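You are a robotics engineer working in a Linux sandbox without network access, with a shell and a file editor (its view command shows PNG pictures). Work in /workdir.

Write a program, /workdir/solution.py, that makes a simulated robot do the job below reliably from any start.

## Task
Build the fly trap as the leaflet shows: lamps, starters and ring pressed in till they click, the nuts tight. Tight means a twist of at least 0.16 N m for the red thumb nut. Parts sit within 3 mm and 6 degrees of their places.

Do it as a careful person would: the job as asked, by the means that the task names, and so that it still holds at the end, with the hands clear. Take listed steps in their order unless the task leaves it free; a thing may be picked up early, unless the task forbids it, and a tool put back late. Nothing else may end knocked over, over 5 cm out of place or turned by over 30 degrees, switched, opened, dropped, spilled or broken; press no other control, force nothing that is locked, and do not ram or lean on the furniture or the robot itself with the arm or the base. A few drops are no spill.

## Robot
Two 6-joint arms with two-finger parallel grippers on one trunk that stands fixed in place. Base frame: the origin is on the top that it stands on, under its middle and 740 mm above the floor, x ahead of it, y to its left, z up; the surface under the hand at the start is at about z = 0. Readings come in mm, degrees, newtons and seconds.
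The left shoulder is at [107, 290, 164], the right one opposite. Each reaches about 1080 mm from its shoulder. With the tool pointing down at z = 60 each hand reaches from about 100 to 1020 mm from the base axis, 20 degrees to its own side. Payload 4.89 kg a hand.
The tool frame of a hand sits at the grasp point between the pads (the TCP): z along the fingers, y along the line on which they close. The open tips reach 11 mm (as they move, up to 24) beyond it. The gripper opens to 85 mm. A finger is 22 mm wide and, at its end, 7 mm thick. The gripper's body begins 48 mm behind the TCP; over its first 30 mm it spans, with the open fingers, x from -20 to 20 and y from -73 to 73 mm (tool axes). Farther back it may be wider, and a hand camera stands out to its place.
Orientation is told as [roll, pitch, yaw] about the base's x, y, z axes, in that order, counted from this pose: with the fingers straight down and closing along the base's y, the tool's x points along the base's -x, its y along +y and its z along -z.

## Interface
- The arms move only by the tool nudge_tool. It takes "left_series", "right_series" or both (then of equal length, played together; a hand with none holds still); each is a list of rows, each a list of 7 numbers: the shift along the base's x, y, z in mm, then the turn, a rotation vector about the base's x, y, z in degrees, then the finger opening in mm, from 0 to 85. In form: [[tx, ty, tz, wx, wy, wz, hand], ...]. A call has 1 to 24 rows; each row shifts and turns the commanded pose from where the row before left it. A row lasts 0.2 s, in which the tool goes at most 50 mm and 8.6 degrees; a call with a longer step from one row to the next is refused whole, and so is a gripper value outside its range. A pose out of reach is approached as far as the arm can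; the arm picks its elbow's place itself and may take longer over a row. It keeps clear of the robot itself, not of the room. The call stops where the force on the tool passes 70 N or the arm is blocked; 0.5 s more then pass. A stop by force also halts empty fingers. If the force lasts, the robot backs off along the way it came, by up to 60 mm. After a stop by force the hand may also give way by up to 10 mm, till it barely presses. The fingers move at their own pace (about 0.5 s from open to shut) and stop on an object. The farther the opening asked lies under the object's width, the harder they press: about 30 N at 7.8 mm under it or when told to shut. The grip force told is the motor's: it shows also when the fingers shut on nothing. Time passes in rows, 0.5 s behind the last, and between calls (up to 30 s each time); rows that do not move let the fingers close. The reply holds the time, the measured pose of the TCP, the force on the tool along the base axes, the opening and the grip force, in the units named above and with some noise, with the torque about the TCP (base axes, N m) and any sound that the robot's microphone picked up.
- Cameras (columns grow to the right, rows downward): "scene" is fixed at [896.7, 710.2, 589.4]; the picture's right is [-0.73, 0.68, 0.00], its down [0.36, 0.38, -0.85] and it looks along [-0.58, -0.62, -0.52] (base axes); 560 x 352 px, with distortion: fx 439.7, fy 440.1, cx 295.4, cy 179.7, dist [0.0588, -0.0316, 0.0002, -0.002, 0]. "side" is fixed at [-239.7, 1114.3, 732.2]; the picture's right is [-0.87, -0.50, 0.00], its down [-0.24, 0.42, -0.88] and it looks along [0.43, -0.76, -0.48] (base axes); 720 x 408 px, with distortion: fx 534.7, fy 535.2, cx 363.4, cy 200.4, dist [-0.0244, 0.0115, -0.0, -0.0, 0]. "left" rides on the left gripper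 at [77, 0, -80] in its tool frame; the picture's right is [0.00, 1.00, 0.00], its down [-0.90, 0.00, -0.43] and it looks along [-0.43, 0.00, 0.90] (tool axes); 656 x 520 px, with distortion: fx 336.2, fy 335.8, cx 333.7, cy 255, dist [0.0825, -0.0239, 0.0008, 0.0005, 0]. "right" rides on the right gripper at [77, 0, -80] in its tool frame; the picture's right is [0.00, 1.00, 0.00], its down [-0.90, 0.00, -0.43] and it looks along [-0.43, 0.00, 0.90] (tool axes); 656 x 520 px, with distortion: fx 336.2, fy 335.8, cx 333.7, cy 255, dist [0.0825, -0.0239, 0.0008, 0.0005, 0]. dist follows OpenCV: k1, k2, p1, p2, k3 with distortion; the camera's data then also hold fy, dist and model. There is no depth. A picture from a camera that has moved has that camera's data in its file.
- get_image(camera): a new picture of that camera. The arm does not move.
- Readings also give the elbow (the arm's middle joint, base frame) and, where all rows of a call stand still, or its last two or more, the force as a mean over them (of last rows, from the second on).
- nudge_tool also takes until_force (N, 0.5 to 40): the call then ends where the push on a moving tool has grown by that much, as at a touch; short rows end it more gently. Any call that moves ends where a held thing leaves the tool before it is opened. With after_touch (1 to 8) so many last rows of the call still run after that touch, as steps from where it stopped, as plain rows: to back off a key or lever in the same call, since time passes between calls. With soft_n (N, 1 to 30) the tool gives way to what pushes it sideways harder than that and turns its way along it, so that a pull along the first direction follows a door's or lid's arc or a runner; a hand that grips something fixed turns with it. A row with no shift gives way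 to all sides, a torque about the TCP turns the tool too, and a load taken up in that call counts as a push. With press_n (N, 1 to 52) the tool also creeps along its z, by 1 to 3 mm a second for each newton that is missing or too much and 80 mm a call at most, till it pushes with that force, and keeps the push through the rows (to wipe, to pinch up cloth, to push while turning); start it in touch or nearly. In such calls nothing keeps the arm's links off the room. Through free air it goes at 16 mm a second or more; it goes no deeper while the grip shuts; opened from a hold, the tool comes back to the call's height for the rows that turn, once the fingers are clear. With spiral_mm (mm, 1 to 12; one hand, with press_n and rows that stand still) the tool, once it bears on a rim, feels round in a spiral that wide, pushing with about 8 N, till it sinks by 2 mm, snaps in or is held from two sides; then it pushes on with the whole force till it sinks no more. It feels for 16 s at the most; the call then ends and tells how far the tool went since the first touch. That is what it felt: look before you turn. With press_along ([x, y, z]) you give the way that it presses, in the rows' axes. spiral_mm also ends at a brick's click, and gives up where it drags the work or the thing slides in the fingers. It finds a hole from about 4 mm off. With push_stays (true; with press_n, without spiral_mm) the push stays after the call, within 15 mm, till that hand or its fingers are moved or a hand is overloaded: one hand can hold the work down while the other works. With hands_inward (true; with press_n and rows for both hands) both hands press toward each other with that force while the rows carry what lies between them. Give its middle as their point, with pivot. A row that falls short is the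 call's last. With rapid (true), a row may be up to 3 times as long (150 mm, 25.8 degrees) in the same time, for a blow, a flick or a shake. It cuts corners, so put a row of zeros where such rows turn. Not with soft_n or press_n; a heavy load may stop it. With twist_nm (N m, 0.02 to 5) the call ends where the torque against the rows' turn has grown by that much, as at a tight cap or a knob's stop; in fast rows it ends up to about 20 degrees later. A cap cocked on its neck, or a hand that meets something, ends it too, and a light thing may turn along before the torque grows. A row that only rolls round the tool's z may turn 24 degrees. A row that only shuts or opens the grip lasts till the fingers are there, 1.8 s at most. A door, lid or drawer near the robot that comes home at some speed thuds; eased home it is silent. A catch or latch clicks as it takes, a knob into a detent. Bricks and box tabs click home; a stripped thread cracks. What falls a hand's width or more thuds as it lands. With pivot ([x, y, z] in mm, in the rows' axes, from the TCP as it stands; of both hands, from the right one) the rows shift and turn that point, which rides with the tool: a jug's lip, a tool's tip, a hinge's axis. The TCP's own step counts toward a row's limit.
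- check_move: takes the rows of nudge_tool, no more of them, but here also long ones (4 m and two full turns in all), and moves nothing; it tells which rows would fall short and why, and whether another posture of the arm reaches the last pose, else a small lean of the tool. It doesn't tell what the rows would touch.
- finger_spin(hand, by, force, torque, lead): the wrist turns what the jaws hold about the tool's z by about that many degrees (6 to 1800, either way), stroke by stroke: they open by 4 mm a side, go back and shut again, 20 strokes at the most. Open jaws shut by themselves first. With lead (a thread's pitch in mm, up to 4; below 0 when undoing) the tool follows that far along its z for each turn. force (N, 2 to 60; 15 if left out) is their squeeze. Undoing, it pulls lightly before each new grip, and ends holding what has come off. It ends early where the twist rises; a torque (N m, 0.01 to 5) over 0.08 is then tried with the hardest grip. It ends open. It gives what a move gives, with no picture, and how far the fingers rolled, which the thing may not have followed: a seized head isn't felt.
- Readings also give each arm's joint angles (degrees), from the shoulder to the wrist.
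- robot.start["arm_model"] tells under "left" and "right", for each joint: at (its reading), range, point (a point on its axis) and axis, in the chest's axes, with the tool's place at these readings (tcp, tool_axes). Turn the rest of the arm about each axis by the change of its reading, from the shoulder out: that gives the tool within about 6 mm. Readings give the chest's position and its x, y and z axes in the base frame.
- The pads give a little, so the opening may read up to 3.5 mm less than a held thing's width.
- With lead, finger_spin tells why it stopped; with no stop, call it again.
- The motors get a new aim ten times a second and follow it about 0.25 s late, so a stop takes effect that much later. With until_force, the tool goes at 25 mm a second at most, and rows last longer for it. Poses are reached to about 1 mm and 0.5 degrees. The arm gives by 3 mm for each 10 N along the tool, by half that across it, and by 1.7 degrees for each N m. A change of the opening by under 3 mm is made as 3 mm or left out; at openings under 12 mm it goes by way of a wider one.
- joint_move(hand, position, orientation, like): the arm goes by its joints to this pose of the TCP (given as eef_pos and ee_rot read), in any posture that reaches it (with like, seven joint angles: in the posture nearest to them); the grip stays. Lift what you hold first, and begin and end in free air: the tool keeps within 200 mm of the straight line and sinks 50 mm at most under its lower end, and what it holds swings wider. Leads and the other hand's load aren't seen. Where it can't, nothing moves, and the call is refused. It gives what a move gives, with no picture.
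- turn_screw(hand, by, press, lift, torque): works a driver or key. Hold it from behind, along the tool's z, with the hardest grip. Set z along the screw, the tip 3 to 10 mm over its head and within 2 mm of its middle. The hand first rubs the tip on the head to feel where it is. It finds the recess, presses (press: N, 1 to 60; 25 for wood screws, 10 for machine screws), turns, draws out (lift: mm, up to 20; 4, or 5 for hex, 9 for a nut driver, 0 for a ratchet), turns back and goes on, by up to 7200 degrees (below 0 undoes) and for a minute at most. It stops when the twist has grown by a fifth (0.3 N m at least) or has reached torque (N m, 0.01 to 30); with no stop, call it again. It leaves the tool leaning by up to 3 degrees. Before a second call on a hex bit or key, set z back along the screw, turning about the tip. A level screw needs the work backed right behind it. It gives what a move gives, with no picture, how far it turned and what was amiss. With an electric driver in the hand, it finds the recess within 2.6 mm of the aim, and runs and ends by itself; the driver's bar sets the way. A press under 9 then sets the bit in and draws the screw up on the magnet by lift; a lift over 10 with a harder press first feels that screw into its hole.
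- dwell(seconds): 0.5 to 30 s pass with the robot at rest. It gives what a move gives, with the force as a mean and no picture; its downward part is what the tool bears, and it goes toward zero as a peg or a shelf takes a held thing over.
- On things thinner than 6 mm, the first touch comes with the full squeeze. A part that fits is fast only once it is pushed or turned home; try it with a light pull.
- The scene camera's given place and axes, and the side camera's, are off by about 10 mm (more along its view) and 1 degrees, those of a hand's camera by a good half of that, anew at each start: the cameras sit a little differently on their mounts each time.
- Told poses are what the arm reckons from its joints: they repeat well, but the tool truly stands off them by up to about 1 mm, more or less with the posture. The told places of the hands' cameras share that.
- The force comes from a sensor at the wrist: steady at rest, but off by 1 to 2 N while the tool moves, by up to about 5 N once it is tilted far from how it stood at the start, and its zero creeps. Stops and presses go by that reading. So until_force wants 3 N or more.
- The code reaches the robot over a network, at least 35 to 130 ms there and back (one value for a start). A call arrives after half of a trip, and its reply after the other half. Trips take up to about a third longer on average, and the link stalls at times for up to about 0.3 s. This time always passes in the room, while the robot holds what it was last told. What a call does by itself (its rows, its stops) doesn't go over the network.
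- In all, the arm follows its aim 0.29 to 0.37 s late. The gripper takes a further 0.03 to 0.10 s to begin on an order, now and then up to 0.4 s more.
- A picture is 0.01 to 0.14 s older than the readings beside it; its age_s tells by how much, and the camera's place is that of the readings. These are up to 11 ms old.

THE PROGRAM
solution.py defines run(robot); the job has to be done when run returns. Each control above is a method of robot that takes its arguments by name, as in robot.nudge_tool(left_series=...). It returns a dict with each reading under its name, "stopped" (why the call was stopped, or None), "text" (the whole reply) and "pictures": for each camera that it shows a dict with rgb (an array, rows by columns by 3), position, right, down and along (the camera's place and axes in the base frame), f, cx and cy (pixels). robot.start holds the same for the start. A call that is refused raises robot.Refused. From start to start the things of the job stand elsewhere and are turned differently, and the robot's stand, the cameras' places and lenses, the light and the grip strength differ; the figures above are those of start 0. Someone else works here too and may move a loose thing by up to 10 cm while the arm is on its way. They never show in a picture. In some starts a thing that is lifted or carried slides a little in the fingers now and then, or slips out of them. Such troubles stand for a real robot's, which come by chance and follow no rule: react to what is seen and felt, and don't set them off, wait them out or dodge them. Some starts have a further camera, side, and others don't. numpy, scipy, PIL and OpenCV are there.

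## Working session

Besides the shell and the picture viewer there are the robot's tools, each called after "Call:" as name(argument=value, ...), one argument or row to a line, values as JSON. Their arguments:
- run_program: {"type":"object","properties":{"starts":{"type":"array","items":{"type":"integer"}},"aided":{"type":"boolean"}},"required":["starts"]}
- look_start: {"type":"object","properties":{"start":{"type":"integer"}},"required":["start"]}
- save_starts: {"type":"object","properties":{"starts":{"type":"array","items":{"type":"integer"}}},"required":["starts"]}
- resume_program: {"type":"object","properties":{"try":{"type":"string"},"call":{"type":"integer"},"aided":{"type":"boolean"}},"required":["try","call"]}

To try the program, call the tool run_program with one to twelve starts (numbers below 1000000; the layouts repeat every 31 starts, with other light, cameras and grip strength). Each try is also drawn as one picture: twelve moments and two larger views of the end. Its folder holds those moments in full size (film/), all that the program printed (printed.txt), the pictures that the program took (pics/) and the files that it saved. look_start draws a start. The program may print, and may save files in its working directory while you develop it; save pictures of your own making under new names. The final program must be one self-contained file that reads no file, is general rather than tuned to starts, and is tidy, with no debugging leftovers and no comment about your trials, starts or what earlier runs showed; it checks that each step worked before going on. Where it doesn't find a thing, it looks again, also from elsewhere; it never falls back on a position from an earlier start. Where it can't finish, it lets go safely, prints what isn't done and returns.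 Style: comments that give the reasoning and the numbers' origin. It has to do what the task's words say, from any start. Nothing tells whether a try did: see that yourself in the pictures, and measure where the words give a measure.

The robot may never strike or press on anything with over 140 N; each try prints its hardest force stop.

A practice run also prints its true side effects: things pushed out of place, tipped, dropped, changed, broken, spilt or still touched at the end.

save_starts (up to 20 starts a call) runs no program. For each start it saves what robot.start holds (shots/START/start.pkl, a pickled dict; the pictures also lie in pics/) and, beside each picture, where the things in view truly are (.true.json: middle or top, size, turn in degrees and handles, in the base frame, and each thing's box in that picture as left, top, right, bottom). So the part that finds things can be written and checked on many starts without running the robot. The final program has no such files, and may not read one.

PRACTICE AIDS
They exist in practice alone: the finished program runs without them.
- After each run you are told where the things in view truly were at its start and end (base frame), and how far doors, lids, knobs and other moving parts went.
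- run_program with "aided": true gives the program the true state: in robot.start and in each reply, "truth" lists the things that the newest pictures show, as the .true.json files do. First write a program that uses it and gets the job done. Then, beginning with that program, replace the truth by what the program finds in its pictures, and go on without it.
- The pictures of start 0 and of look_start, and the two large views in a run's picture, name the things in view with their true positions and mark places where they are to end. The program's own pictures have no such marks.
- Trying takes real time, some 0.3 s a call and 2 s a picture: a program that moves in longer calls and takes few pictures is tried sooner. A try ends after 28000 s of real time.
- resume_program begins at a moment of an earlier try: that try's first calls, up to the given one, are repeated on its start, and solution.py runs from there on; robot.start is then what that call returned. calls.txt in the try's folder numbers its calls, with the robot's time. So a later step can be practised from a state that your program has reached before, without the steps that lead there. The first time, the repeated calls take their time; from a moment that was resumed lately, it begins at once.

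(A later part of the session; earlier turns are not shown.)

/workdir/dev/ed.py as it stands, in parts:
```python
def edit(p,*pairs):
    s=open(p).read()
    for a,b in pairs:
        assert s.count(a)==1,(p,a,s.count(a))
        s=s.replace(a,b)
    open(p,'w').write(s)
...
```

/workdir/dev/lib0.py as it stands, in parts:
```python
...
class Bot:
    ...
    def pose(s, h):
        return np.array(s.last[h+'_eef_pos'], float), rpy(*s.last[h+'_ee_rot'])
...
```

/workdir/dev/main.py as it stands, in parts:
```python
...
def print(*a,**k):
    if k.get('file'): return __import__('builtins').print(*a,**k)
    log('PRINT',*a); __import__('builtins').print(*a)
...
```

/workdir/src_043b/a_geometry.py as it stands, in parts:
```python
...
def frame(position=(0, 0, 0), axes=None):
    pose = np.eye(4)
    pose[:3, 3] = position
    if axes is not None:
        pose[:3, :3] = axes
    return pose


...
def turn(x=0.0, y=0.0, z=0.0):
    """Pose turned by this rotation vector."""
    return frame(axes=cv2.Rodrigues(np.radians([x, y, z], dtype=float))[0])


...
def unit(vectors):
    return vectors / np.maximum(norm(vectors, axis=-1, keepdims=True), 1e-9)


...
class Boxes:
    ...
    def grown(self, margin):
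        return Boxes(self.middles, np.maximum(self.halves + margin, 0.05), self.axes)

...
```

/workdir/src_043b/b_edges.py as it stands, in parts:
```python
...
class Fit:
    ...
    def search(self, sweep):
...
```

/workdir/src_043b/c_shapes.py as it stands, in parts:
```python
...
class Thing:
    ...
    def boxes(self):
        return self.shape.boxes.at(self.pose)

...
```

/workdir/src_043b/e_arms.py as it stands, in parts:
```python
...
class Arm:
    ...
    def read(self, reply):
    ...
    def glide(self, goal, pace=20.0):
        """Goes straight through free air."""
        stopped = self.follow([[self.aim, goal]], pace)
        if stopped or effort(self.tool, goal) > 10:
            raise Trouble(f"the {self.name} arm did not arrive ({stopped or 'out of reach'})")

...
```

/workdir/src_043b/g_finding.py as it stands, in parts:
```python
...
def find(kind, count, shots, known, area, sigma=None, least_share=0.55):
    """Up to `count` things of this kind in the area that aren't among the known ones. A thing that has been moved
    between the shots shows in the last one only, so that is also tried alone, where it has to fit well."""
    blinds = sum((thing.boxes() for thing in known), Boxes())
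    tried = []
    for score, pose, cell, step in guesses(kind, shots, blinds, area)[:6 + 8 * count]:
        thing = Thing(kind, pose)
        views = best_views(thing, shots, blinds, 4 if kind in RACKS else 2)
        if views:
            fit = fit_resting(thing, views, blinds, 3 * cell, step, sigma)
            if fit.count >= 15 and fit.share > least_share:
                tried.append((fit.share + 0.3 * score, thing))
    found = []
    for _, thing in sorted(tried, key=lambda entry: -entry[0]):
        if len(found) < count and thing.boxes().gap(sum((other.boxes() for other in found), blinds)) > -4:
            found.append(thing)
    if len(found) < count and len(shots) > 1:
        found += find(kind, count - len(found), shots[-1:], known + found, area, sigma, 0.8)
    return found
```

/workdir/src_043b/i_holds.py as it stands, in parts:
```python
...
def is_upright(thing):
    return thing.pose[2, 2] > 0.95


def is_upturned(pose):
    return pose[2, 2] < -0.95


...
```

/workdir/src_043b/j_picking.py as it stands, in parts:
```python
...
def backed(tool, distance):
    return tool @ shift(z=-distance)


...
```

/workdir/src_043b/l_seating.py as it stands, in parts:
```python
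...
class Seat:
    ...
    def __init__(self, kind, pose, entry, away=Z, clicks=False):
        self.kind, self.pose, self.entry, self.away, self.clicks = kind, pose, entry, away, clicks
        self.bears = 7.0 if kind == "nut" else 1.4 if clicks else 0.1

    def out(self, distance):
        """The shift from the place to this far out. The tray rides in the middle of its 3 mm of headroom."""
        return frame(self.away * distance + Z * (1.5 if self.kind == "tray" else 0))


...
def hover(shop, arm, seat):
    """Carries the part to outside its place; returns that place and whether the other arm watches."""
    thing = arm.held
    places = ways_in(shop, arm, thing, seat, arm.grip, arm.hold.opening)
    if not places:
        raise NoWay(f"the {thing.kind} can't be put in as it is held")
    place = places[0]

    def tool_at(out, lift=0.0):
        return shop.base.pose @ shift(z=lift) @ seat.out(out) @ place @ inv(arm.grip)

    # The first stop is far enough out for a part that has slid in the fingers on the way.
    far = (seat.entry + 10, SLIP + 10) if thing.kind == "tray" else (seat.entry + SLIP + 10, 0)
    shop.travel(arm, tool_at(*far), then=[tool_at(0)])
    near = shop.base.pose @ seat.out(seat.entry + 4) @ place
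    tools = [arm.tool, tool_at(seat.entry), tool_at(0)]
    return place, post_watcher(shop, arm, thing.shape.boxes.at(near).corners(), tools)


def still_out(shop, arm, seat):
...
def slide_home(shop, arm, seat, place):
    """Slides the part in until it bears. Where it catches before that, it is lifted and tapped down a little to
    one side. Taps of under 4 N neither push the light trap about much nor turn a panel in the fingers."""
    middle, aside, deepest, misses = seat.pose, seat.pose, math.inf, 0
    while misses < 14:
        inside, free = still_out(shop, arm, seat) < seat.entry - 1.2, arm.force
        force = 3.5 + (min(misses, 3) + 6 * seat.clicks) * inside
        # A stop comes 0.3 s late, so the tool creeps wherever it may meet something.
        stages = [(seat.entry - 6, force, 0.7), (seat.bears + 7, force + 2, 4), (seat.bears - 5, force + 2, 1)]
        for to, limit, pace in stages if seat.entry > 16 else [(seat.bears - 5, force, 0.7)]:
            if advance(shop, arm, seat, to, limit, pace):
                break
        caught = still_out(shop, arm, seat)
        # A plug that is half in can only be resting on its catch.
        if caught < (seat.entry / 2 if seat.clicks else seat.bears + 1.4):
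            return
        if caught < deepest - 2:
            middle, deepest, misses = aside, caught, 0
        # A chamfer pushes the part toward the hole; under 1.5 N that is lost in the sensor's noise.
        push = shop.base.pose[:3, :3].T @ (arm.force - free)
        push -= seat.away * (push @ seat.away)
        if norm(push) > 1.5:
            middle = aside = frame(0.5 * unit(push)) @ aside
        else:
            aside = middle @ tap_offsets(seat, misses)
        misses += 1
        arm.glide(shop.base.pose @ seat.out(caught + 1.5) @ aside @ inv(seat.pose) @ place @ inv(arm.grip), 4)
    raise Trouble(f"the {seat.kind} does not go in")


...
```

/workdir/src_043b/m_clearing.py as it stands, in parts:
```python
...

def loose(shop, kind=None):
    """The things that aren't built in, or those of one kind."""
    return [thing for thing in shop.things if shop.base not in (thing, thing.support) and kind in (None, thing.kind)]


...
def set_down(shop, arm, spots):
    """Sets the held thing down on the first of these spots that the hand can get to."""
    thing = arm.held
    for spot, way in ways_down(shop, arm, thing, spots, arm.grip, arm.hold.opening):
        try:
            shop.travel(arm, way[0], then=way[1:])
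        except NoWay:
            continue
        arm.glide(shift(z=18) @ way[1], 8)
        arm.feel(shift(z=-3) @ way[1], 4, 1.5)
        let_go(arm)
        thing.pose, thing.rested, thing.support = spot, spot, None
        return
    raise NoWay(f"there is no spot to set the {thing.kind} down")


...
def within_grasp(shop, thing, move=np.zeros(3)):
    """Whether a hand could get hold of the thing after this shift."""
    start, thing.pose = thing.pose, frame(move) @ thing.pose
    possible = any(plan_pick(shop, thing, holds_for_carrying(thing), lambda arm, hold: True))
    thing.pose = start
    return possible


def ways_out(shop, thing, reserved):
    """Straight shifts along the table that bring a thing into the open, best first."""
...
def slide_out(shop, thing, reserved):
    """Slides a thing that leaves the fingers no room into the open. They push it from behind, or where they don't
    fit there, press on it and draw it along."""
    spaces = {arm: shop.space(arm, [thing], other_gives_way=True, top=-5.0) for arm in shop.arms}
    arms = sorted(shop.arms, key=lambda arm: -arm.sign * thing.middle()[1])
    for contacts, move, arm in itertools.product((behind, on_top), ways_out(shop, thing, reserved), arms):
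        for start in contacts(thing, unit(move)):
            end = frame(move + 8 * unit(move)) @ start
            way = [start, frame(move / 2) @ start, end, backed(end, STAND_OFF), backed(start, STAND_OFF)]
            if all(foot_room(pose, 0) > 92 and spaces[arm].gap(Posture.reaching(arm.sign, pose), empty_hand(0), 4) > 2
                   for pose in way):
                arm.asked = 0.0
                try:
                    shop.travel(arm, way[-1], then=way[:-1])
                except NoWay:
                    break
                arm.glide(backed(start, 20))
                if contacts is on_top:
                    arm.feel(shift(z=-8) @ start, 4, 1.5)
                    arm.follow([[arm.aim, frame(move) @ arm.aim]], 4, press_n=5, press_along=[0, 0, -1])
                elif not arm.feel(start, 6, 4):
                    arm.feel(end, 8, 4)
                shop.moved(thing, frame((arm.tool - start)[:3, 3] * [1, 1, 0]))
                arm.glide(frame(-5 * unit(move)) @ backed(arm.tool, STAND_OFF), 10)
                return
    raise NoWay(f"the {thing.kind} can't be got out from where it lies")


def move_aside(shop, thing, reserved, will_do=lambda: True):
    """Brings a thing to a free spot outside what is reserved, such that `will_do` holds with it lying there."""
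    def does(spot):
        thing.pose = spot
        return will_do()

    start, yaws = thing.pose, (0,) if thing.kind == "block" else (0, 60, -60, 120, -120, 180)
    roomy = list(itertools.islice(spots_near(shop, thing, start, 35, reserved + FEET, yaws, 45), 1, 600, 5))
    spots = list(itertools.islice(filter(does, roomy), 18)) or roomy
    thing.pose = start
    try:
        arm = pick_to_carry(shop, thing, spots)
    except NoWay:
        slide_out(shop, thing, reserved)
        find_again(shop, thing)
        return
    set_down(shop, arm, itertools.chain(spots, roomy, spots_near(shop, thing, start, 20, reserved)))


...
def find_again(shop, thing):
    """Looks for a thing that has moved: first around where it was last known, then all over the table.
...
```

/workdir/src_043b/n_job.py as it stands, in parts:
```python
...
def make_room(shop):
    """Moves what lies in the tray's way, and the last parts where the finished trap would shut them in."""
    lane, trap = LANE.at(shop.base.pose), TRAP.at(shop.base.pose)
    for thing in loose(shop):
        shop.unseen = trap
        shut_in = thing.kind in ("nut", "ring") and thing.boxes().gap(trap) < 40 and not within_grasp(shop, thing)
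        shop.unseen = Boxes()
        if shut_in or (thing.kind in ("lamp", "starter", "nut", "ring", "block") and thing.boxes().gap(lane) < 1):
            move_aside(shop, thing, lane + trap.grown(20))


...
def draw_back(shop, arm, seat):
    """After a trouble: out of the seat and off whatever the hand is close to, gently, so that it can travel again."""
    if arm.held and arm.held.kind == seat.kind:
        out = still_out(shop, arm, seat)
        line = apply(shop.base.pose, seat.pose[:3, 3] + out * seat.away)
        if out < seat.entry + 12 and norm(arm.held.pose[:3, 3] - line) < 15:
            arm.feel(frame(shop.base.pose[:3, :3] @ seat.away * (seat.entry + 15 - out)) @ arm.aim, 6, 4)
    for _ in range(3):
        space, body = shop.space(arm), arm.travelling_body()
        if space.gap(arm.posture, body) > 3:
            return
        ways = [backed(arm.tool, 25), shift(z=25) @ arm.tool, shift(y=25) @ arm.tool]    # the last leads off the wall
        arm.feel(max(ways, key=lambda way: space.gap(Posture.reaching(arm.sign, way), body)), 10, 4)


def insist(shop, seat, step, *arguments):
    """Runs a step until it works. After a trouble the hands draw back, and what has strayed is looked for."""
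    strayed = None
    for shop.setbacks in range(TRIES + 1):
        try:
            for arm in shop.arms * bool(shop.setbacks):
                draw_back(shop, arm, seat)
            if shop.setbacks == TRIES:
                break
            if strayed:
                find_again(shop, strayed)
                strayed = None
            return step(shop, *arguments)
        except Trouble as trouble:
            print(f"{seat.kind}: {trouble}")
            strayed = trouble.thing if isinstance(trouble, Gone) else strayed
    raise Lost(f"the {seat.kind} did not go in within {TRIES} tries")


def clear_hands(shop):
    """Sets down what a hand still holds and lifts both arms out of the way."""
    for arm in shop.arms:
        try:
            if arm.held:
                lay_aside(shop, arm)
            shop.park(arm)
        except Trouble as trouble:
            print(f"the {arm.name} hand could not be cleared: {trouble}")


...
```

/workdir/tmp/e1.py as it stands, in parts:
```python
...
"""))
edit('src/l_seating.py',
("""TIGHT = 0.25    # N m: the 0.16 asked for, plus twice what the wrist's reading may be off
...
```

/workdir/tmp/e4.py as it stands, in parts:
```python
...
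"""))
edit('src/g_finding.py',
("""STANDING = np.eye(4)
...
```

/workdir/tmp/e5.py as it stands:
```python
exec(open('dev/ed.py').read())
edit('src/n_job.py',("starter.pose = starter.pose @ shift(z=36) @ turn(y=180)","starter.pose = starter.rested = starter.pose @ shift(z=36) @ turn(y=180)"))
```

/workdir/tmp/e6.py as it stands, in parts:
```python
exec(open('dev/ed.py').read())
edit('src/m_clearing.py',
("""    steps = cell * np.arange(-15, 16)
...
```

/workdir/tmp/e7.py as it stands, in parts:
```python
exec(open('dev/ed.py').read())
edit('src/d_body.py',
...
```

```bash
cd /workdir && cat src/c_shapes.py; grep -h "stop on" runs/043_start74/log.txt | sed -n 1,12p; cat dev/hook.py | head -120
```

```text
# ----------------------------------------------------------------------------
# The kit. All sizes were measured on it with the calibrated hand cameras.
# Each part's frame has z up as it stands in the trap, and the origin under its middle.
# The base's x points from the tray's opening to the card, its y along the long side.
# ----------------------------------------------------------------------------
DECK = 45.0
ROD_TOP = 170.0
RODS = [(x, y) for x in (53.0, -53.0) for y in (93.0, -93.0)]
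SOCKET_X, LAMP_Y, STARTER_Y, SLOT_X = -8.0, 26.8, 66.0, 27.9
WOOD = (0.6, 0.0, -0.6, 0)
HOLLOW = (-1.0, 0.0, 0.0, 0)    # the tint of a recess in a red or orange part


def base_shape():
    marks = [rectangle(8.8, 3.0, DECK, -34.0, (k - 3.5) * 11.73, 2.9) for k in range(8)]    # vents
    marks += [rectangle(7.05, 8.95, DECK, SOCKET_X, y) for y in (LAMP_Y, -LAMP_Y)]
    marks += [circle(11.5, DECK, SOCKET_X, y) for y in (STARTER_Y, -STARTER_Y)]
    marks += [rectangle(10.4, 10.4, DECK, x, y) for x, y in RODS]
    marks += [rectangle(1.5, 65.7, DECK, SLOT_X)]
    pieces = [Mark(mark, DARK, [0]) for mark in marks] + [Hull(block(70, 110, 27, DECK, 2), BRIGHT, [0])]
    pieces += [Hull(lathe((3, ROD_TOP - 14), (3, ROD_TOP), x=x, y=y), GREY, range(5)) for x, y in RODS]
    rods = [(x - 3, x + 3, y - 3, y + 3, DECK, ROD_TOP) for x, y in RODS]
    return Shape(pieces, Boxes.spanning((-70, 70, -110, 110, 0, DECK), *rods))


def tray_shape():
    box = np.vstack([rectangle(39.2, 43.8, 0.3, radius=4), rectangle(40, 45.1, 17, radius=4)])
    return Shape([Hull(box, ORANGE, [0]), Hull(block(12.8, 6.7, 0.5, 19.7, 1.5, x=-52.8), ORANGE, [1]),
                  Mark(rectangle(37.4, 42.4, 17, radius=2), HOLLOW, [0])],
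                 Boxes.spanning((-40, 40, -45, 45, 0, 17), (-66, -40, -7, 7, 0, 20)))


def lamp_shape():
    tubes = [Hull(lathe((6, 27.3), (6, 96), (4.2, 100.5), (2.1, 102), y=y), BLUE, [2]) for y in (7.4, -7.4)]
    return Shape([Hull(block(6.7, 8.6, 0, 9.5, 0.7), GREY, [0]), Hull(block(9.2, 18, 9.5, 27.3, 2.5), GREY, [1])]
                 + tubes, Boxes.spanning((-6.5, 6.5, -8.5, 8.5, 0, 9.5), (-9.5, 9.5, -18, 18, 9.5, 27.3),
                                         (-6, 6, -13.4, 13.4, 27.3, 102)))


def starter_shape():
    return Shape([Hull(lathe((9, 0), (10.55, 1.5), (10.55, 34.5), (9, 36)), GREEN, [0])],
                 Boxes.spanning((-10.5, 10.5, -10.5, 10.5, 0, 36)))


def ring_shape():
    angles = np.radians(np.arange(-50, 231, 4))
    line = np.c_[np.zeros(len(angles)), 13.9 * np.cos(angles), 33 + 13.9 * np.sin(angles)]
    return Shape([Hull(lathe((3.7, 0), (5, 2.5), (5, 13.8)), DARK, [0]),
                  Hull(lathe((8.8, 13.8), (8.8, 18.2)), DARK, [1]), Tube(line, 3.3, DARK, [2])],
                 Boxes.spanning((-5, 5, -5, 5, 0, 13.8), (-8, 8, -8, 8, 13.8, 18.2), (-3.3, 3.3, -16, 16, 19.5, 50)))


def nut_shape():
    return Shape([Hull(lathe((7.5, 0), (11.8, 4), (11.8, 13.9), (10.7, 15)), RED, [0]),
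                  Mark(circle(3.3, 15), HOLLOW, [0]), Mark(circle(3.3, 0)[::-1], HOLLOW, [0])],
                 Boxes.spanning((-11, 11, -11, 11, 0, 15)))


def post_shape():
    side = np.array([[10, -9.5, 0], [10, -2.65, 0], [6, -2.65, 0], [6, 2.65, 0], [10, 2.65, 0], [10, 9.5, 0]])
    section = np.vstack([apply(turn(z=90 * k), side) for k in range(4)])
    ends = [Mark(section + 112 * Z, GREY, [0]), Mark(circle(3.4, 112), DARK, [0]),
            Mark(section[::-1], GREY, [0]), Mark(circle(3.4, 0)[::-1], DARK, [0])]
    return Shape(ends + [Hull(block(9.9, 9.9, 0, 112), GREY, [0])], Boxes.spanning((-10, 10, -10, 10, 0, 112)))


def panel_shape(thickness, width, height, tint):
    return Shape([Hull(block(thickness / 2, width / 2, 0, height), tint, [0])],
                 Boxes.spanning((-thickness / 2, thickness / 2, -width / 2, width / 2, 0, height)))


def roof_shape():
    pieces = [Hull(block(71.8, 111.8, 0, 4), GREY, [0]), Mark(circle(5.4, 24), DARK, [0, 1])]
    pieces += [Mark(circle(3.5, 4, x, y), DARK, [0]) for x, y in RODS]
    return Shape(pieces, Boxes.spanning((-72, 72, -112, 112, 0, 4), (-22, 22, -60, 60, 4, 24)))


def board_shape(half_x, half_y, height):
    return Shape([Hull(block(half_x, half_y, 0, height, 2), WOOD, [0])],
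                 Boxes.spanning((-half_x, half_x, -half_y, half_y, 0, height)))


def easel_shape():
    """The leaflet, 425 x 297 mm, leans back by 30 degrees; its stand fills the room behind.
    Only its lowest 40 mm are looked for, since the rest smears on a map of the table."""
    lean = shift(-11, 0, 5) @ turn(y=30)
    face = Boxes.spanning((-1, 8, -213, 213, -5, 40), (-1, 60, -213, 213, 40, 298)).at(lean)
    return Shape([Hull(apply(lean, block(0.5, 212.5, 0, 40)), BRIGHT, [0, 2])],
                 face + Boxes.spanning((55, 190, -213, 213, 0, 110)))


SHAPES = {
    "base": base_shape(), "tray": tray_shape(), "lamp": lamp_shape(), "starter": starter_shape(),
    "card": panel_shape(3, 130, 105, YELLOW), "post": post_shape(),
    "wide grille": panel_shape(4, 172, 106, DARK), "narrow grille": panel_shape(4, 92, 106, DARK),
    "roof": roof_shape(), "nut": nut_shape(), "ring": ring_shape(),
    "panel board": board_shape(67.5, 117.6, 22), "post board": board_shape(24.5, 124.4, 17),
    "block": board_shape(19.5, 19.5, 20), "easel": easel_shape(),
}
# The two racks: a board, and where the parts stand in it.
RACKS = {
    "panel rack": [("panel board", shift()), ("card", shift(-18, 0, 6)), ("narrow grille", shift(-54, 61, 6)),
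                   ("narrow grille", shift(-54, -61, 6)), ("wide grille", shift(18, 0, 6)),
                   ("wide grille", shift(54, 0, 6))],
    "post rack": [("post board", shift())] + [("post", shift(0, y, 16)) for y in (2, 38, 74, 110)],
}


def rack_shape(kind, tell_tales):
    """A full rack. The board looks the same turned half round; the tell-tale marks on its load don't."""
    board = SHAPES[RACKS[kind][0][0]]
    return Shape(board.pieces + tell_tales, sum((SHAPES[part].boxes.at(pose) for part, pose in RACKS[kind]), Boxes()))


SHAPES["panel rack"] = rack_shape("panel rack", [Hull(block(1.5, 65, 60, 111, x=-18), YELLOW, range(6))])
SHAPES["post rack"] = rack_shape("post rack", [Mark(rectangle(8, 9, 16, y=y), DARK, [0]) for y in (-35, -95)]
                                 + [Mark(circle(3.4, 128, y=y), DARK, range(5)) for y in (2, 38, 74, 110)])


class Thing:
    """A part or a piece of furniture."""

    def __init__(self, kind, pose, support=None):
        self.kind, self.shape, self.pose = kind, SHAPES[kind], pose
        self.support = support      # the rack that it stands in, or the base once it is built in
        self.rested = pose          # where it last stood or lay
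        self.tried = []             # the arms and holds that have been used on it

    def boxes(self):
        return self.shape.boxes.at(self.pose)

    def middle(self):
        corners = self.shape.boxes.corners()
        return apply(self.pose, (corners.min(0) + corners.max(0)) / 2)
[96 132s c20]    stop on way to -5: out 1.3 [-30.75  -0.22   6.85  -0.02   0.22   0.07] F [-1.3 -0.  -0.4]
[144 208s c28]    stop on way to -4: out 8.0 [-7.24 26.7  42.95 -0.02  0.07  0.24] F [ 0.1  0.2 -0.2]
[146 212s c28]    stop on way to -4: out 2.0 [-8.15 26.79 36.95 -0.02  0.07 -0.26] F [ 0.3 -0.3  0.2]
[147 215s c28]    stop on way to -14: out 0.8 [-8.19 27.34 35.85  0.28 -0.03 -0.16] F [-0.  -0.3  1. ]
[197 293s c36]    stop on way to -4: out 2.1 [ -7.66 -27.49  37.08  -0.33  -0.1   -0.19] F [ 0.2 -0.6  0. ]
[198 296s c36]    stop on way to -14: out 0.9 [ -8.31 -26.99  35.87   0.07   0.2   -0.1 ] F [ 0.8 -0.3  0.6]
[254 392s c39]    stop on way to -4: out 1.3 [-8.19 65.97 38.28  0.11  0.21 -0.07] F [ 0.8 -0.4 -0.4]
[255 395s c39]    stop on way to -14: out -0.0 [-7.95 66.07 36.98  0.11  0.01 -0.07] F [-0.4  0.1  0.6]
[309 476s c42]    stop on way to -4: out 4.6 [ -7.63 -65.92  41.64   0.01   0.02   0.13] F [-0.1  0.5 -0. ]
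[311 480s c42]    stop on way to -4: out 1.1 [ -8.03 -65.83  38.14   0.01   0.02  -0.37] F [0.3 0.1 0.8]
[312 483s c42]    stop on way to -14: out -0.1 [ -7.83 -65.53  36.94   0.01   0.02  -0.37] F [-0.2  0.   0.4]
[347 537s c45]    stop on way to -5: out 0.6 [28.02  0.29 33.57  0.06 -0.13  0.2 ] F [ 0.2 -0.7  0.4]
# ---- development hook (not part of the final program) ----
import pickle as _pk, time as _tm, traceback as _tb, os as _os
np.set_printoptions(precision=2,suppress=True,linewidth=170)
class Rec:
    """Wraps the robot: counts calls and records replies."""
    def __init__(s,robot,n=0):
        s._r=robot; s.start=robot.start; s.Refused=robot.Refused; s.n=n; s.t=robot.start['time']; s.f=open('calls.pkl','wb'); s.last={k:v for k,v in robot.start.items() if k not in ('pictures','truth')}
        _pk.dump(('start',{}, {k:v for k,v in robot.start.items() if k!='pictures'}),s.f)
    def __getattr__(s,name):
        if name.startswith('__'): raise AttributeError(name)
        fn=getattr(s._r,name)
        def call(**kw):
            s.n+=1
            r=fn(**kw); s.t=r.get('time',s.t); q=dict(r)
            if r.get('pictures'):
                q['pictures']={c:{k:v for k,v in p.items() if k!='rgb'} for c,p in r['pictures'].items()}
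                for c,p in r['pictures'].items(): cv2.imwrite(f'c{s.n:04d}_{c}.png',p['rgb'][...,::-1])
            if 'left_eef_pos' in q: s.last={k:v for k,v in q.items() if k not in ('pictures','truth')}
            _pk.dump((name,kw,q),s.f); s.f.flush()
            return r
        return call
    def __getstate__(s): return {}
REC=None
def log(*a):
    print(f'[{REC.n} {REC.t:.0f}s]',*a,flush=True)
_LOG=None
def log(*a):
    global _LOG
    _LOG=_LOG or open('log.txt','w')
    print(f'[{REC.n} {REC.t:.0f}s c{_tm.process_time():.0f}]',*a,file=_LOG,flush=True)
_look=Arm.look
SHOTS=[]
def _look2(self):
    s=_look(self); s.n=REC.n
    SHOTS.append((REC.n,self.name,s.tool,s.opening,s.robot.middles,s.robot.halves,s.robot.axes))
    _pk.dump(SHOTS,open('shots.pkl','wb')); return s
Arm.look=_look2
_fit=Fit.__init__
def _fit2(self,jobs,sigma,sweep=None,start=None):
    _fit(self,jobs,sigma,sweep,start)
    if VERBOSE: log('   fit',[getattr(j[0],'n',None) for j in jobs],np.array(self.shares),self.count,self.values)
VERBOSE=True
Fit.__init__=_fit2
def save_state(shop,name):
    for a in shop.arms: a.robot=None
    st=dict(n=REC.n,reply=REC.last,wall=shop.wall,things=[dict(kind=t.kind,pose=t.pose,rested=t.rested,support=shop.things.index(t.support) if t.support in shop.things else None) for t in shop.things],
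            arms=[dict(fix=a.camera_fix,asked=a.asked,grip=a.grip,held=shop.things.index(a.held) if a.held else None,hold=getattr(a,'hold',None).__dict__ if a.held else None) for a in shop.arms])
    for a in shop.arms: a.robot=REC
    _pk.dump(st,open(f'state_{name}.pkl','wb')); log('STATE',name,REC.n)
def load_state(robot,path):
    global REC
    st=_pk.load(open('/workdir/runs/'+path,'rb')); REC=Rec(robot,st['n']); shop=Workshop(REC); shop.wall=st['wall']; shop.unseen=Boxes()
    for d in st['things']:
        t=Thing(d['kind'],d['pose']); t.__dict__.update(d); shop.things.append(t)
    shop.base=[t for t in shop.things if t.kind=='base'][0]
    for t in shop.things: t.support=shop.base if getattr(t,'on_base',None) is not None else None if t.support is None else shop.things[t.support]
    for a,d in zip(shop.arms,st['arms']):
        a.camera_fix,a.asked,a.grip=d['fix'],d['asked'],d['grip']
        if d['held'] is not None: a.held=shop.things[d['held']]; a.hold=Hold.__new__(Hold); a.hold.__dict__.update(d['hold'])
    return shop
def _overlay(fit):
    ims={}
    for t in fit.trace(2.0):
        s=t.shot; at,w=t.edges(1.3); k=id(s)
        if k not in ims: ims[k]=cv2.resize(np.clip(s.rgb**0.7*130,0,255).astype(np.uint8)[...,::-1],None,fx=1.5,fy=1.5,interpolation=cv2.INTER_CUBIC)
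        for p,o,ww in zip(t.start,at,w):
            q=((p+0.5)*1.5-0.5)*8; cv2.circle(ims[k],(int(q[0]),int(q[1])),7,(0,255,0) if abs(o)<1 and ww>0.25 else (0,0,255),-1,cv2.LINE_AA,3)
    return np.hstack(list(ims.values()))
import sys as _sys
def _fit2(self,jobs,sigma,sweep=None,start=None):
    _fit(self,jobs,sigma,sweep,start)
    f=_sys._getframe(1); who=f.f_code.co_name; up=f.f_back.f_code.co_name
    if up in ('find','<genexpr>') or who=='calibrate' or not VERBOSE: return
    log('   ',who,'<',up,sorted({getattr(j[0],'n',0) for j in jobs}),np.array(self.shares),self.count,self.values[:6],round(self.evidence))
    if self.count: cv2.imwrite(f'f{REC.n:04d}_{who}_{getattr(jobs[0][0],"n",0)}.jpg',_overlay(self))
Fit.__init__=_fit2
_call=Arm.call
_SKIP=('time','left_','right_','chest','left joints','right joints','head pan','stops so far')
def _call2(self,control,**kw):
    r=_call(self,control,**kw)
    extra=[l for l in r['text'].split('\n') if l and not l.startswith(_SKIP)]
    extra=[l.replace("the force on the tool changed by as much as was asked; the commanded pose now lies on the row's line, as far along as the tool got",'touch') for l in extra]
    extra=[l[:70] for l in extra]
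    if control=='finger_spin': extra+=[r.get('fingers rolled'),self.torque[2],self.tool[2,3]]
    if extra and not (len(extra)==1 and str(extra[0]).endswith('touch')): log('  >',self.name,control,extra)
    return r
Arm.call=_call2
def rel(shop,arm):
    p=inv(shop.base.pose)@arm.tool@arm.grip
    return np.r_[p[:3,3],Rotation.from_matrix(p[:3,:3]).as_rotvec(degrees=True)]
def guarded(fn):
    def run(robot):
        try: fn(robot)
        except Exception: log(_tb.format_exc()[-700:])
    return run
def of(shop,kind): return [t for t in shop.things if t.kind==kind and t.support is not shop.base]
def F(shop,arm): return shop.base.pose[:3,:3].T@arm.force
def say(shop,arm,tag=''): log(tag,rel(shop,arm),'F',F(shop,arm),'T',arm.torque,'op',arm.opening)
def probe(shop,arm,way,force=3,pace=0.5,back=True,tag='probe'):
    start=arm.aim; d=shop.base.pose[:3,:3]@np.array(way,float)
    hit=arm.feel(frame(d)@arm.aim,force,pace); arm.nudge(np.zeros((3,6))); say(shop,arm,f'{tag} {way} hit={hit}')
    if back: arm.glide(start,4)
    return hit
def truth(cam,*names):
    r=REC.get_image(camera=cam.name if hasattr(cam,'name') else cam)
    for t in r.get('truth',[]):
        if any(n in t['name'] for n in names): log('   TRUE',[v for k,v in t.items() if 'box' not in k])
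def traced(name,after=None):
    fn=globals()[name]
    def wrapper(*a,**k):
        r=fn(*a,**k)
        if after: after(r,*a)
        return r
    globals()[name]=wrapper
traced('advance',lambda r,shop,arm,seat,to,force,pace: r is not False and r is not np.False_ and log(f'   stop on way to {to:.0f}: out {still_out(shop,arm,seat):.1f}',rel(shop,arm),'F',F(shop,arm)))
traced('hover',lambda r,shop,arm,seat: log('  hover',arm.name,'watched',r[1],rel(shop,arm)))
traced('pick',lambda arm,shop,thing,*a: log('  picked',arm.name,arm.opening,'cost',round(arm.hold.cost,1),'F',arm.force))
def sides(shop,arm,d=3):
    for w in ((d,0,0),(-d,0,0),(0,d,0),(0,-d,0)): probe(shop,arm,w,3,0.4)
def curve(shop,arm,n,step=1.0,limit=40):
```

```bash
cd /workdir && cat > tmp/t21.py <<'EOF'
import re,glob,collections,numpy as np
H=collections.defaultdict(list)
for f in sorted(glob.glob('runs/043_*/log.txt')+glob.glob('runs/037_*/log.txt')+glob.glob('runs/030_*/log.txt')):
    kind=None
    for l in open(f):
        m=re.search(r'SEAT \d+ (.*) (build_in|put_back)',l)
        if m: kind=m.group(1)
        m=re.search(r'stop on way to (\S+): out (\S+)',l)
        if m and float(m.group(1))>-8: H[kind].append(float(m.group(2)))
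for k,v in H.items():
    v=np.array(v); c=collections.Counter((np.floor(v*2)/2).tolist() if True else 0)
    print(k,len(v),' '.join(f'{a:g}:{n}' for a,n in sorted(c.items()) if a<16), '| higher',(v>=16).sum())
EOF
python tmp/t21.py
```

```text
tray 55 -2:1 -1.5:4 -1:4 -0.5:10 0:1 0.5:5 1:9 1.5:9 2:3 | higher 9
lamp 105 0.5:2 1:15 1.5:13 2:31 2.5:7 3:1 4:1 6.5:1 7:5 7.5:14 8:13 8.5:1 9.5:1 | higher 0
starter 81 0.5:5 1:46 1.5:18 3.5:1 4:5 4.5:4 5:2 | higher 0
card 35 -0.5:3 0:20 0.5:11 1:1 | higher 0
post 205 -1.5:1 -1:1 -0.5:14 0:58 0.5:42 1:20 1.5:46 3:9 3.5:5 7:1 9.5:1 11:1 | higher 6
wide grille 69 -1.5:2 -1:4 -0.5:6 0:16 0.5:24 1:15 | higher 2
narrow grille 66 -1:1 -0.5:1 0:18 0.5:37 1:9 | higher 0
roof 72 -0.5:1 0:11 0.5:16 1:4 12.5:5 13:3 13.5:8 14:5 14.5:2 15:3 15.5:2 | higher 12
nut 160 6:35 6.5:67 7:17 7.5:4 8:5 8.5:2 9:12 9.5:5 10:3 10.5:2 11:1 11.5:1 12.5:6 | higher 0
ring 53 1:3 1.5:13 2:6 2.5:3 4.5:2 5.5:1 6.5:1 8.5:4 9:3 9.5:1 10:2 13:1 13.5:11 14:2 | higher 0
```

```bash
cd /workdir && for f in runs/043_*/log.txt runs/037_*/log.txt; do awk -v f=$f '/SEAT 1 /{exit} /stop on way/{s=s" "$9} /seat out/{s=s" => "$NF} END{print f, s}' $f; done; grep "SEAT\|stop on\|PRINT\|hover" runs/043_start73/log.txt | awk '/SEAT 1 /,/SEAT 3 /' | cut -c1-150
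```

```text
runs/043_start16/log.txt  out => 0.9
runs/043_start17/log.txt  out => 1.1
runs/043_start18/log.txt  out => -0.7
runs/043_start19/log.txt  out out => -1.0
runs/043_start20/log.txt  out => -0.6
runs/043_start70/log.txt  out => -0.5
runs/043_start71/log.txt  out => -0.5
runs/043_start72/log.txt  out => -0.4
runs/043_start73/log.txt  out out out out out out => 1.2
runs/043_start74/log.txt  out => 1.2
runs/043_start75/log.txt  out => -0.8
runs/043_start76/log.txt  out out => 0.9
runs/037_start43/log.txt  out => -0.6
runs/037_start44/log.txt  out out out out => 0.8
runs/037_start45/log.txt  out out out out out => 1.1
runs/037_start46/log.txt  out => 0.9
runs/037_start62/log.txt  out out out out => 1.1
runs/037_start63/log.txt  out out => 1.0
runs/037_start64/log.txt  out => 0.9
runs/037_start65/log.txt  out => -0.7
runs/037_start66/log.txt 
runs/037_start67/log.txt  out => 1.4
runs/037_start68/log.txt  out => -0.5
runs/037_start69/log.txt  out out => 1.2
[157 265s c68] SEAT 1 lamp build_in real 433
[191 326s c71]   hover left watched True [-7.35 27.17 83.18 -0.09 -0.16 -0.23]
[202 341s c75]    stop on way to -4: out 7.6 [-7.86 26.7  42.59 -0.19  0.13  0.06] F [-0.5 -0.1  0.2]
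[204 346s c75]    stop on way to -4: out 2.2 [-7.56 26.77 37.19  0.11 -0.37  0.07] F [-0.5  0.2  0.7]
[205 349s c75]    stop on way to -14: out 1.0 [-7.77 26.89 35.99  0.31 -0.17  0.07] F [-0.9   0.19  0.7 ]
[211 354s c76] SEAT 2 lamp build_in real 589
[243 417s c78]   hover right watched True [  -8.05  -27.27   82.75    0.12   -0.32 -179.88]
[254 430s c81]    stop on way to -4: out 7.9 [  -7.87  -27.07   42.89   -0.19   -0.31 -179.82] F [-0.1  0.3  0.6]
[256 433s c81]    stop on way to -4: out 8.3 [ -7.6  -26.32  43.31   0.03  -0.79 179.68] F [-0.4 -0.2  0. ]
[258 436s c81]    stop on way to -4: out 7.1 [  -8.03  -27.22   42.08   -0.03   -0.47 -179.72] F [ 0.81 -0.59 -0.7 ]
[260 439s c81]    stop on way to -4: out 7.5 [  -8.32  -27.08   42.5     0.28    0.32 -179.73] F [ 0.  -0.1  0.5]
[262 441s c81]    stop on way to -4: out 8.3 [ -8.21 -26.62  43.28   0.34   0.46 179.38] F [-0.19 -0.6   0.1 ]
[264 444s c81]    stop on way to -4: out 8.2 [  -8.13  -26.63   43.2    -0.03    0.47 -179.72] F [-0.09 -0.6  -0.3 ]
[266 446s c81]    stop on way to -4: out 8.4 [  -7.65  -26.27   43.4    -0.03    0.32 -179.22] F [ 0.4 -0.3  0.2]
[268 450s c81]    stop on way to -4: out 7.7 [ -8.02 -26.98  42.68  -0.28   0.62 179.37] F [ 0.42 -1.5   0.5 ]
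[270 452s c81]    stop on way to -4: out 8.1 [ -8.51 -26.83  43.09   0.03   0.15 179.38] F [ 0.22 -1.5   0.9 ]
[272 455s c81]    stop on way to -4: out 8.0 [ -8.05 -27.02  42.99   0.19   0.15 179.38] F [-0.49 -0.7  -0.  ]
[274 457s c81]    stop on way to -4: out 9.8 [ -9.12 -25.44  44.81  -0.29  -0.79 179.87] F [-0.29 -0.7  -0.  ]
[276 461s c82]    stop on way to -4: out 7.6 [ -7.97 -27.62  42.59   0.03   0.15 177.98] F [0.5 0.5 0.9]
[278 464s c82]    stop on way to -4: out 7.7 [ -8.2  -26.97  42.69   0.03   0.31 179.18] F [ 0.21 -0.9   0.1 ]
[280 467s c82]    stop on way to -4: out 8.2 [  -8.59  -26.58   43.2     0.13    0.32 -179.32] F [ 0.2 -0.1  0.3]
[281 468s c82] PRINT lamp: the lamp does not go in
[287 474s c82]   hover right watched True [ -8.35 -26.25  82.89   0.19  -0.16 179.88]
[299 491s c85]    stop on way to -4: out 1.2 [ -7.66 -26.99  36.2   -0.17   0.06 179.87] F [-0.2 -0.2  1. ]
[300 494s c85]    stop on way to -14: out 0.2 [ -8.12 -27.    35.2   -0.01   0.38 179.98] F [-0.39 -0.81  1.3 ]
[306 499s c85] SEAT 3 starter build_in real 878
```

```bash
cd /workdir && for f in runs/043_*/log.txt runs/037_*/log.txt; do awk -v f=$f '/SEAT 1 /{exit} /stop on way/{s=s" "$10} /seat out/{s=s" => "$NF} END{print f, s}' $f; done; grep "SEAT\|stop on\|PRINT\|hover" runs/043_start73/log.txt | awk '/SEAT 0 /,/SEAT 1 /' | cut -c1-150; ls runs/043_start73 | grep -v "^c0\|^f0\|^c1\|^f1\|state_"
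```

```text
runs/043_start16/log.txt  0.4 => 0.9
runs/043_start17/log.txt  1.0 => 1.1
runs/043_start18/log.txt  -0.2 => -0.7
runs/043_start19/log.txt  74.8 -1.5 => -1.0
runs/043_start20/log.txt  -0.4 => -0.6
runs/043_start70/log.txt  -1.3 => -0.5
runs/043_start71/log.txt  -1.6 => -0.5
runs/043_start72/log.txt  -0.9 => -0.4
runs/043_start73/log.txt  76.2 77.4 76.8 79.0 76.9 -0.4 => 1.2
runs/043_start74/log.txt  1.3 => 1.2
runs/043_start75/log.txt  -0.4 => -0.8
runs/043_start76/log.txt  75.9 -0.1 => 0.9
runs/037_start43/log.txt  -0.1 => -0.6
runs/037_start44/log.txt  2.0 2.1 1.8 1.2 => 0.8
runs/037_start45/log.txt  1.6 1.5 1.7 1.7 0.7 => 1.1
runs/037_start46/log.txt  1.0 => 0.9
runs/037_start62/log.txt  76.0 1.6 1.8 1.4 => 1.1
runs/037_start63/log.txt  1.7 1.4 => 1.0
runs/037_start64/log.txt  0.7 => 0.9
runs/037_start65/log.txt  -0.9 => -0.7
runs/037_start66/log.txt 
runs/037_start67/log.txt  1.1 => 1.4
runs/037_start68/log.txt  -1.1 => -0.5
runs/037_start69/log.txt  75.5 1.5 => 1.2
[70 76s c15] SEAT 0 tray build_in real 136
[92 144s c37] PRINT tray: the tray lies the other way up
[101 155s c37] PRINT tray: the fingers did not close on the tray
[105 158s c37] PRINT tray: the tray is not where it was
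[115 194s c60] PRINT tray: the tray lies the other way up
[128 217s c60]   hover right watched True [-120.39   -0.41   45.02   -0.1     0.12    0.24]
[139 238s c67]    stop on way to 74: out 76.2 [-105.72   -0.94    6.87   -0.35    0.03   -0.31] F [-0.4 -0.4  0. ]
[141 241s c67]    stop on way to 74: out 77.4 [-106.87   -0.05    7.67    0.34   -0.07    0.14] F [ 0.1  0.  -0.1]
[143 244s c67]    stop on way to 74: out 76.8 [-106.27   -0.33    8.17    0.24   -0.07   -0.08] F [-0.2 -0.8 -0.1]
[145 246s c67]    stop on way to 74: out 79.0 [-108.46    1.17    7.47   -0.35    0.33    0.39] F [-1.   0.8 -0.4]
[147 249s c67]    stop on way to 74: out 76.9 [-106.37   -0.3     7.07   -0.15   -0.07   -0.27] F [ 0.  -0.6  0. ]
[151 259s c67]    stop on way to -5: out -0.4 [-29.07  -0.76   7.68   0.14  -0.07  -0.3 ] F [-0.   0.3 -0.3]
[157 265s c68] SEAT 0 tray put_back real 433
[157 265s c68] SEAT 1 lamp build_in real 433
calls.pkl
calls.txt
film
film.png
log.txt
pics
printed.txt
shots.pkl
solution.py
```

```bash
cd /workdir && cat > tmp/e20.py <<'EOF'
exec(open('dev/ed.py').read())
edit('src/g_finding.py',
("""            if fit.count >= 15 and fit.share > least_share:
                tried.append((fit.share + 0.3 * score, thing))
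""","""            if fit.count >= 15 and fit.share > least_share:
                # From afar either way up may fit, and parts seldom lie on their heads.
                tried.append((fit.share + 0.3 * score - is_upturned(pose), thing))
"""))
edit('src/l_seating.py',
("""        self.bears = 7.0 if kind == "nut" else 1.4 if clicks else 0.1
""","""        self.bears = 7.0 if kind == "nut" else 1.4 if clicks else 0.1
        # A stop nearer than this is that bearing, as the reckoning errs by up to 2 mm. A plug that is half in can
        # only be on its catch; a nut may catch 2 mm over its thread, and a post on its pocket's rim, 4 mm out.
        self.through = entry / 2 if clicks else 8.4 if kind == "nut" else 2.5
"""),
("""        # A plug that is half in can only be resting on its catch.
        if caught < (seat.entry / 2 if seat.clicks else seat.bears + 1.4):
""","""        if caught < seat.through:
"""),
("""    tools = [arm.tool, tool_at(seat.entry), tool_at(0)]
""","""    tools = [arm.tool, tool_at(seat.entry), tool_at(0)]
    if thing.kind == "nut":    # the hand is going to spin, and its camera with it
        tools += [frame(tools[-1][:3, 3]) @ turn(z=angle) @ DOWN for angle in range(0, 360, 45)]
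"""))
edit('src/n_job.py',
("""    \"\"\"After a trouble: out of the seat and off whatever the hand is close to, gently, so that it can travel again.\"\"\"
""","""    \"\"\"Out of the seat and off whatever the hand is close to, gently, so that it can travel again.\"\"\"
"""),
("""    \"\"\"Runs a step until it works. After a trouble the hands draw back, and what has strayed is looked for.\"\"\"
""","""    \"\"\"Runs a step until it works. Before each try the hands draw back, and what has strayed is looked for.\"\"\"
"""),
("for arm in shop.arms * bool(shop.setbacks):","for arm in shop.arms:"))
edit('src/c_shapes.py',
("""        self.tried = []             # the arms and holds that have been used on it
""","""        self.tried = []             # the arms and holds that have been used on it
        self.slid = []              # the ways in which the fingers have tried to slide it
"""))
edit('src/m_clearing.py',
("""    fit there, press on it and draw it along.\"\"\"
    spaces =""","""    fit there, press on it and draw it along.\"\"\"
    def doubt(contacts, move):
        # Drawn crosswise, the fingertips just ride over a round part. What was tried before comes last.
        crosswise = contacts is on_top and not is_upright(thing) and abs(unit(move) @ thing.pose[:3, 2]) < 0.8
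        return crosswise + 2 * sum(used is contacts and along @ unit(move) > 0.8 for used, along in thing.slid)

    spaces ="""),
("""    for contacts, move, arm in itertools.product((behind, on_top), ways_out(shop, thing, reserved), arms):
""","""    options = itertools.product((behind, on_top), ways_out(shop, thing, reserved), arms)
    for contacts, move, arm in sorted(options, key=lambda option: doubt(*option[:2])):
"""),
("""                arm.glide(backed(start, 20))
""","""                thing.slid.append((contacts, unit(move)))
                arm.glide(backed(start, 20))
"""),
("""def move_aside(shop, thing, reserved, will_do=lambda: True):
""","""def hemmed_in_by(shop, thing):
    \"\"\"A small part that can be taken, and that alone keeps the fingers off this one; or None.\"\"\"
    for other in loose(shop):
        if other is not thing and other.kind in SMALL_PARTS and other.boxes().gap(thing.boxes()) < 30:
            shop.things.remove(other)
            freed = within_grasp(shop, thing)
            shop.things.append(other)
            if freed and within_grasp(shop, other) and not within_grasp(shop, thing):
                return other
    return None


def move_aside(shop, thing, reserved, will_do=lambda: True):
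"""),
("""    except NoWay:
        slide_out(shop, thing, reserved)
        find_again(shop, thing)
        return
""","""    except NoWay:
        neighbour = hemmed_in_by(shop, thing)
        if neighbour:
            move_aside(shop, neighbour, reserved + thing.boxes().grown(50))
        else:
            slide_out(shop, thing, reserved)
            find_again(shop, thing)
        return
"""),
("""

def loose(shop, kind=None):""","""SMALL_PARTS = ("lamp", "starter", "nut", "ring")


def loose(shop, kind=None):"""))
edit('src/n_job.py',
("""(thing.kind in ("lamp", "starter", "nut", "ring", "block") and""","""(thing.kind in (*SMALL_PARTS, "block") and"""))
EOF
python tmp/e20.py; sed -n 1,14p src/m_clearing.py; (timeout 560 python dev/dryall.py 043_start17 043_start16 037_start62 > tmp/dA.txt 2>&1 &) ; timeout 560 python dev/dryall.py 043_start73 043_start18 043_start19 043_start20; sleep 20; cat tmp/dA.txt
```

```text
# ----------------------------------------------------------------------------
# Making room, and finding what has strayed
# ----------------------------------------------------------------------------
# What the tray and the fingers on its handle sweep in front of the base.
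LANE = Boxes.spanning((-166, -70, -50, 50, 0, 30), (-205, -166, -32, 32, 0, 30))
# The room that the finished trap takes.
TRAP = Boxes.spanning((-72, 72, -112, 112, 0, 180))
# Around the arms' feet and the mast's, where few holds are in reach.
FEET = Boxes.spanning((-100, 190, 290, 550, 0, 50), (-100, 190, -550, -290, 0, 50), (-100, 110, -110, 110, 0, 50))
SMALL_PARTS = ("lamp", "starter", "nut", "ring")


def loose(shop, kind=None):
    """The things that aren't built in, or those of one kind."""
043_start73 *arguments)
  File "/workdir/src/n_job.py", line 101, in build_in
    arm = take(shop, seat)
  File "/workdir/src/n_job.py", line 53, in take
    return pick(shop, thing, *how_to_take(shop, thing, seat))
  File "/workdir/src/j_picking.py", line 119, in pick
    arm, hold = approach(shop, thing, holds_for(thing), suits)
                                      ~~~~~~~~~^^^^^^^
  File "/workdir/src/i_holds.py", line 110, in holds_for_passing
    return holds_from_the_side(thing, LOW_PINCHES[thing.kind], LEANS[:7], cost)
                                      ~~~~~~~~~~~^^^^^^^^^^^^
KeyError: 'tray'

043_start18 (True, 18, 607, ['moved lamp from [141.  12.] to [546. 147.]'])
043_start19 (True, 18, 619, ['moved starter from [223. 145.] to [523. 172.]', 'moved ring from [473. 211.] to [587. 218.]'])
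043_start20 (True, 21, 585, ['moved nut from [127. -60.] to [172.  30.]'])
043_start17 (True, 21, 574, ['moved ring from [165. 454.] to [345. 589.]', 'lamp: the lamp had to be moved first'])
043_start16 (True, 17, 641, ['moved lamp from [172.  28.] to [487.  28.]', 'moved starter from [91. 75.] to [149. 193.]', 'moved ring from [141.  40.] to [548. 224.]'])
037_start62 (True, 15, 592, [])
```

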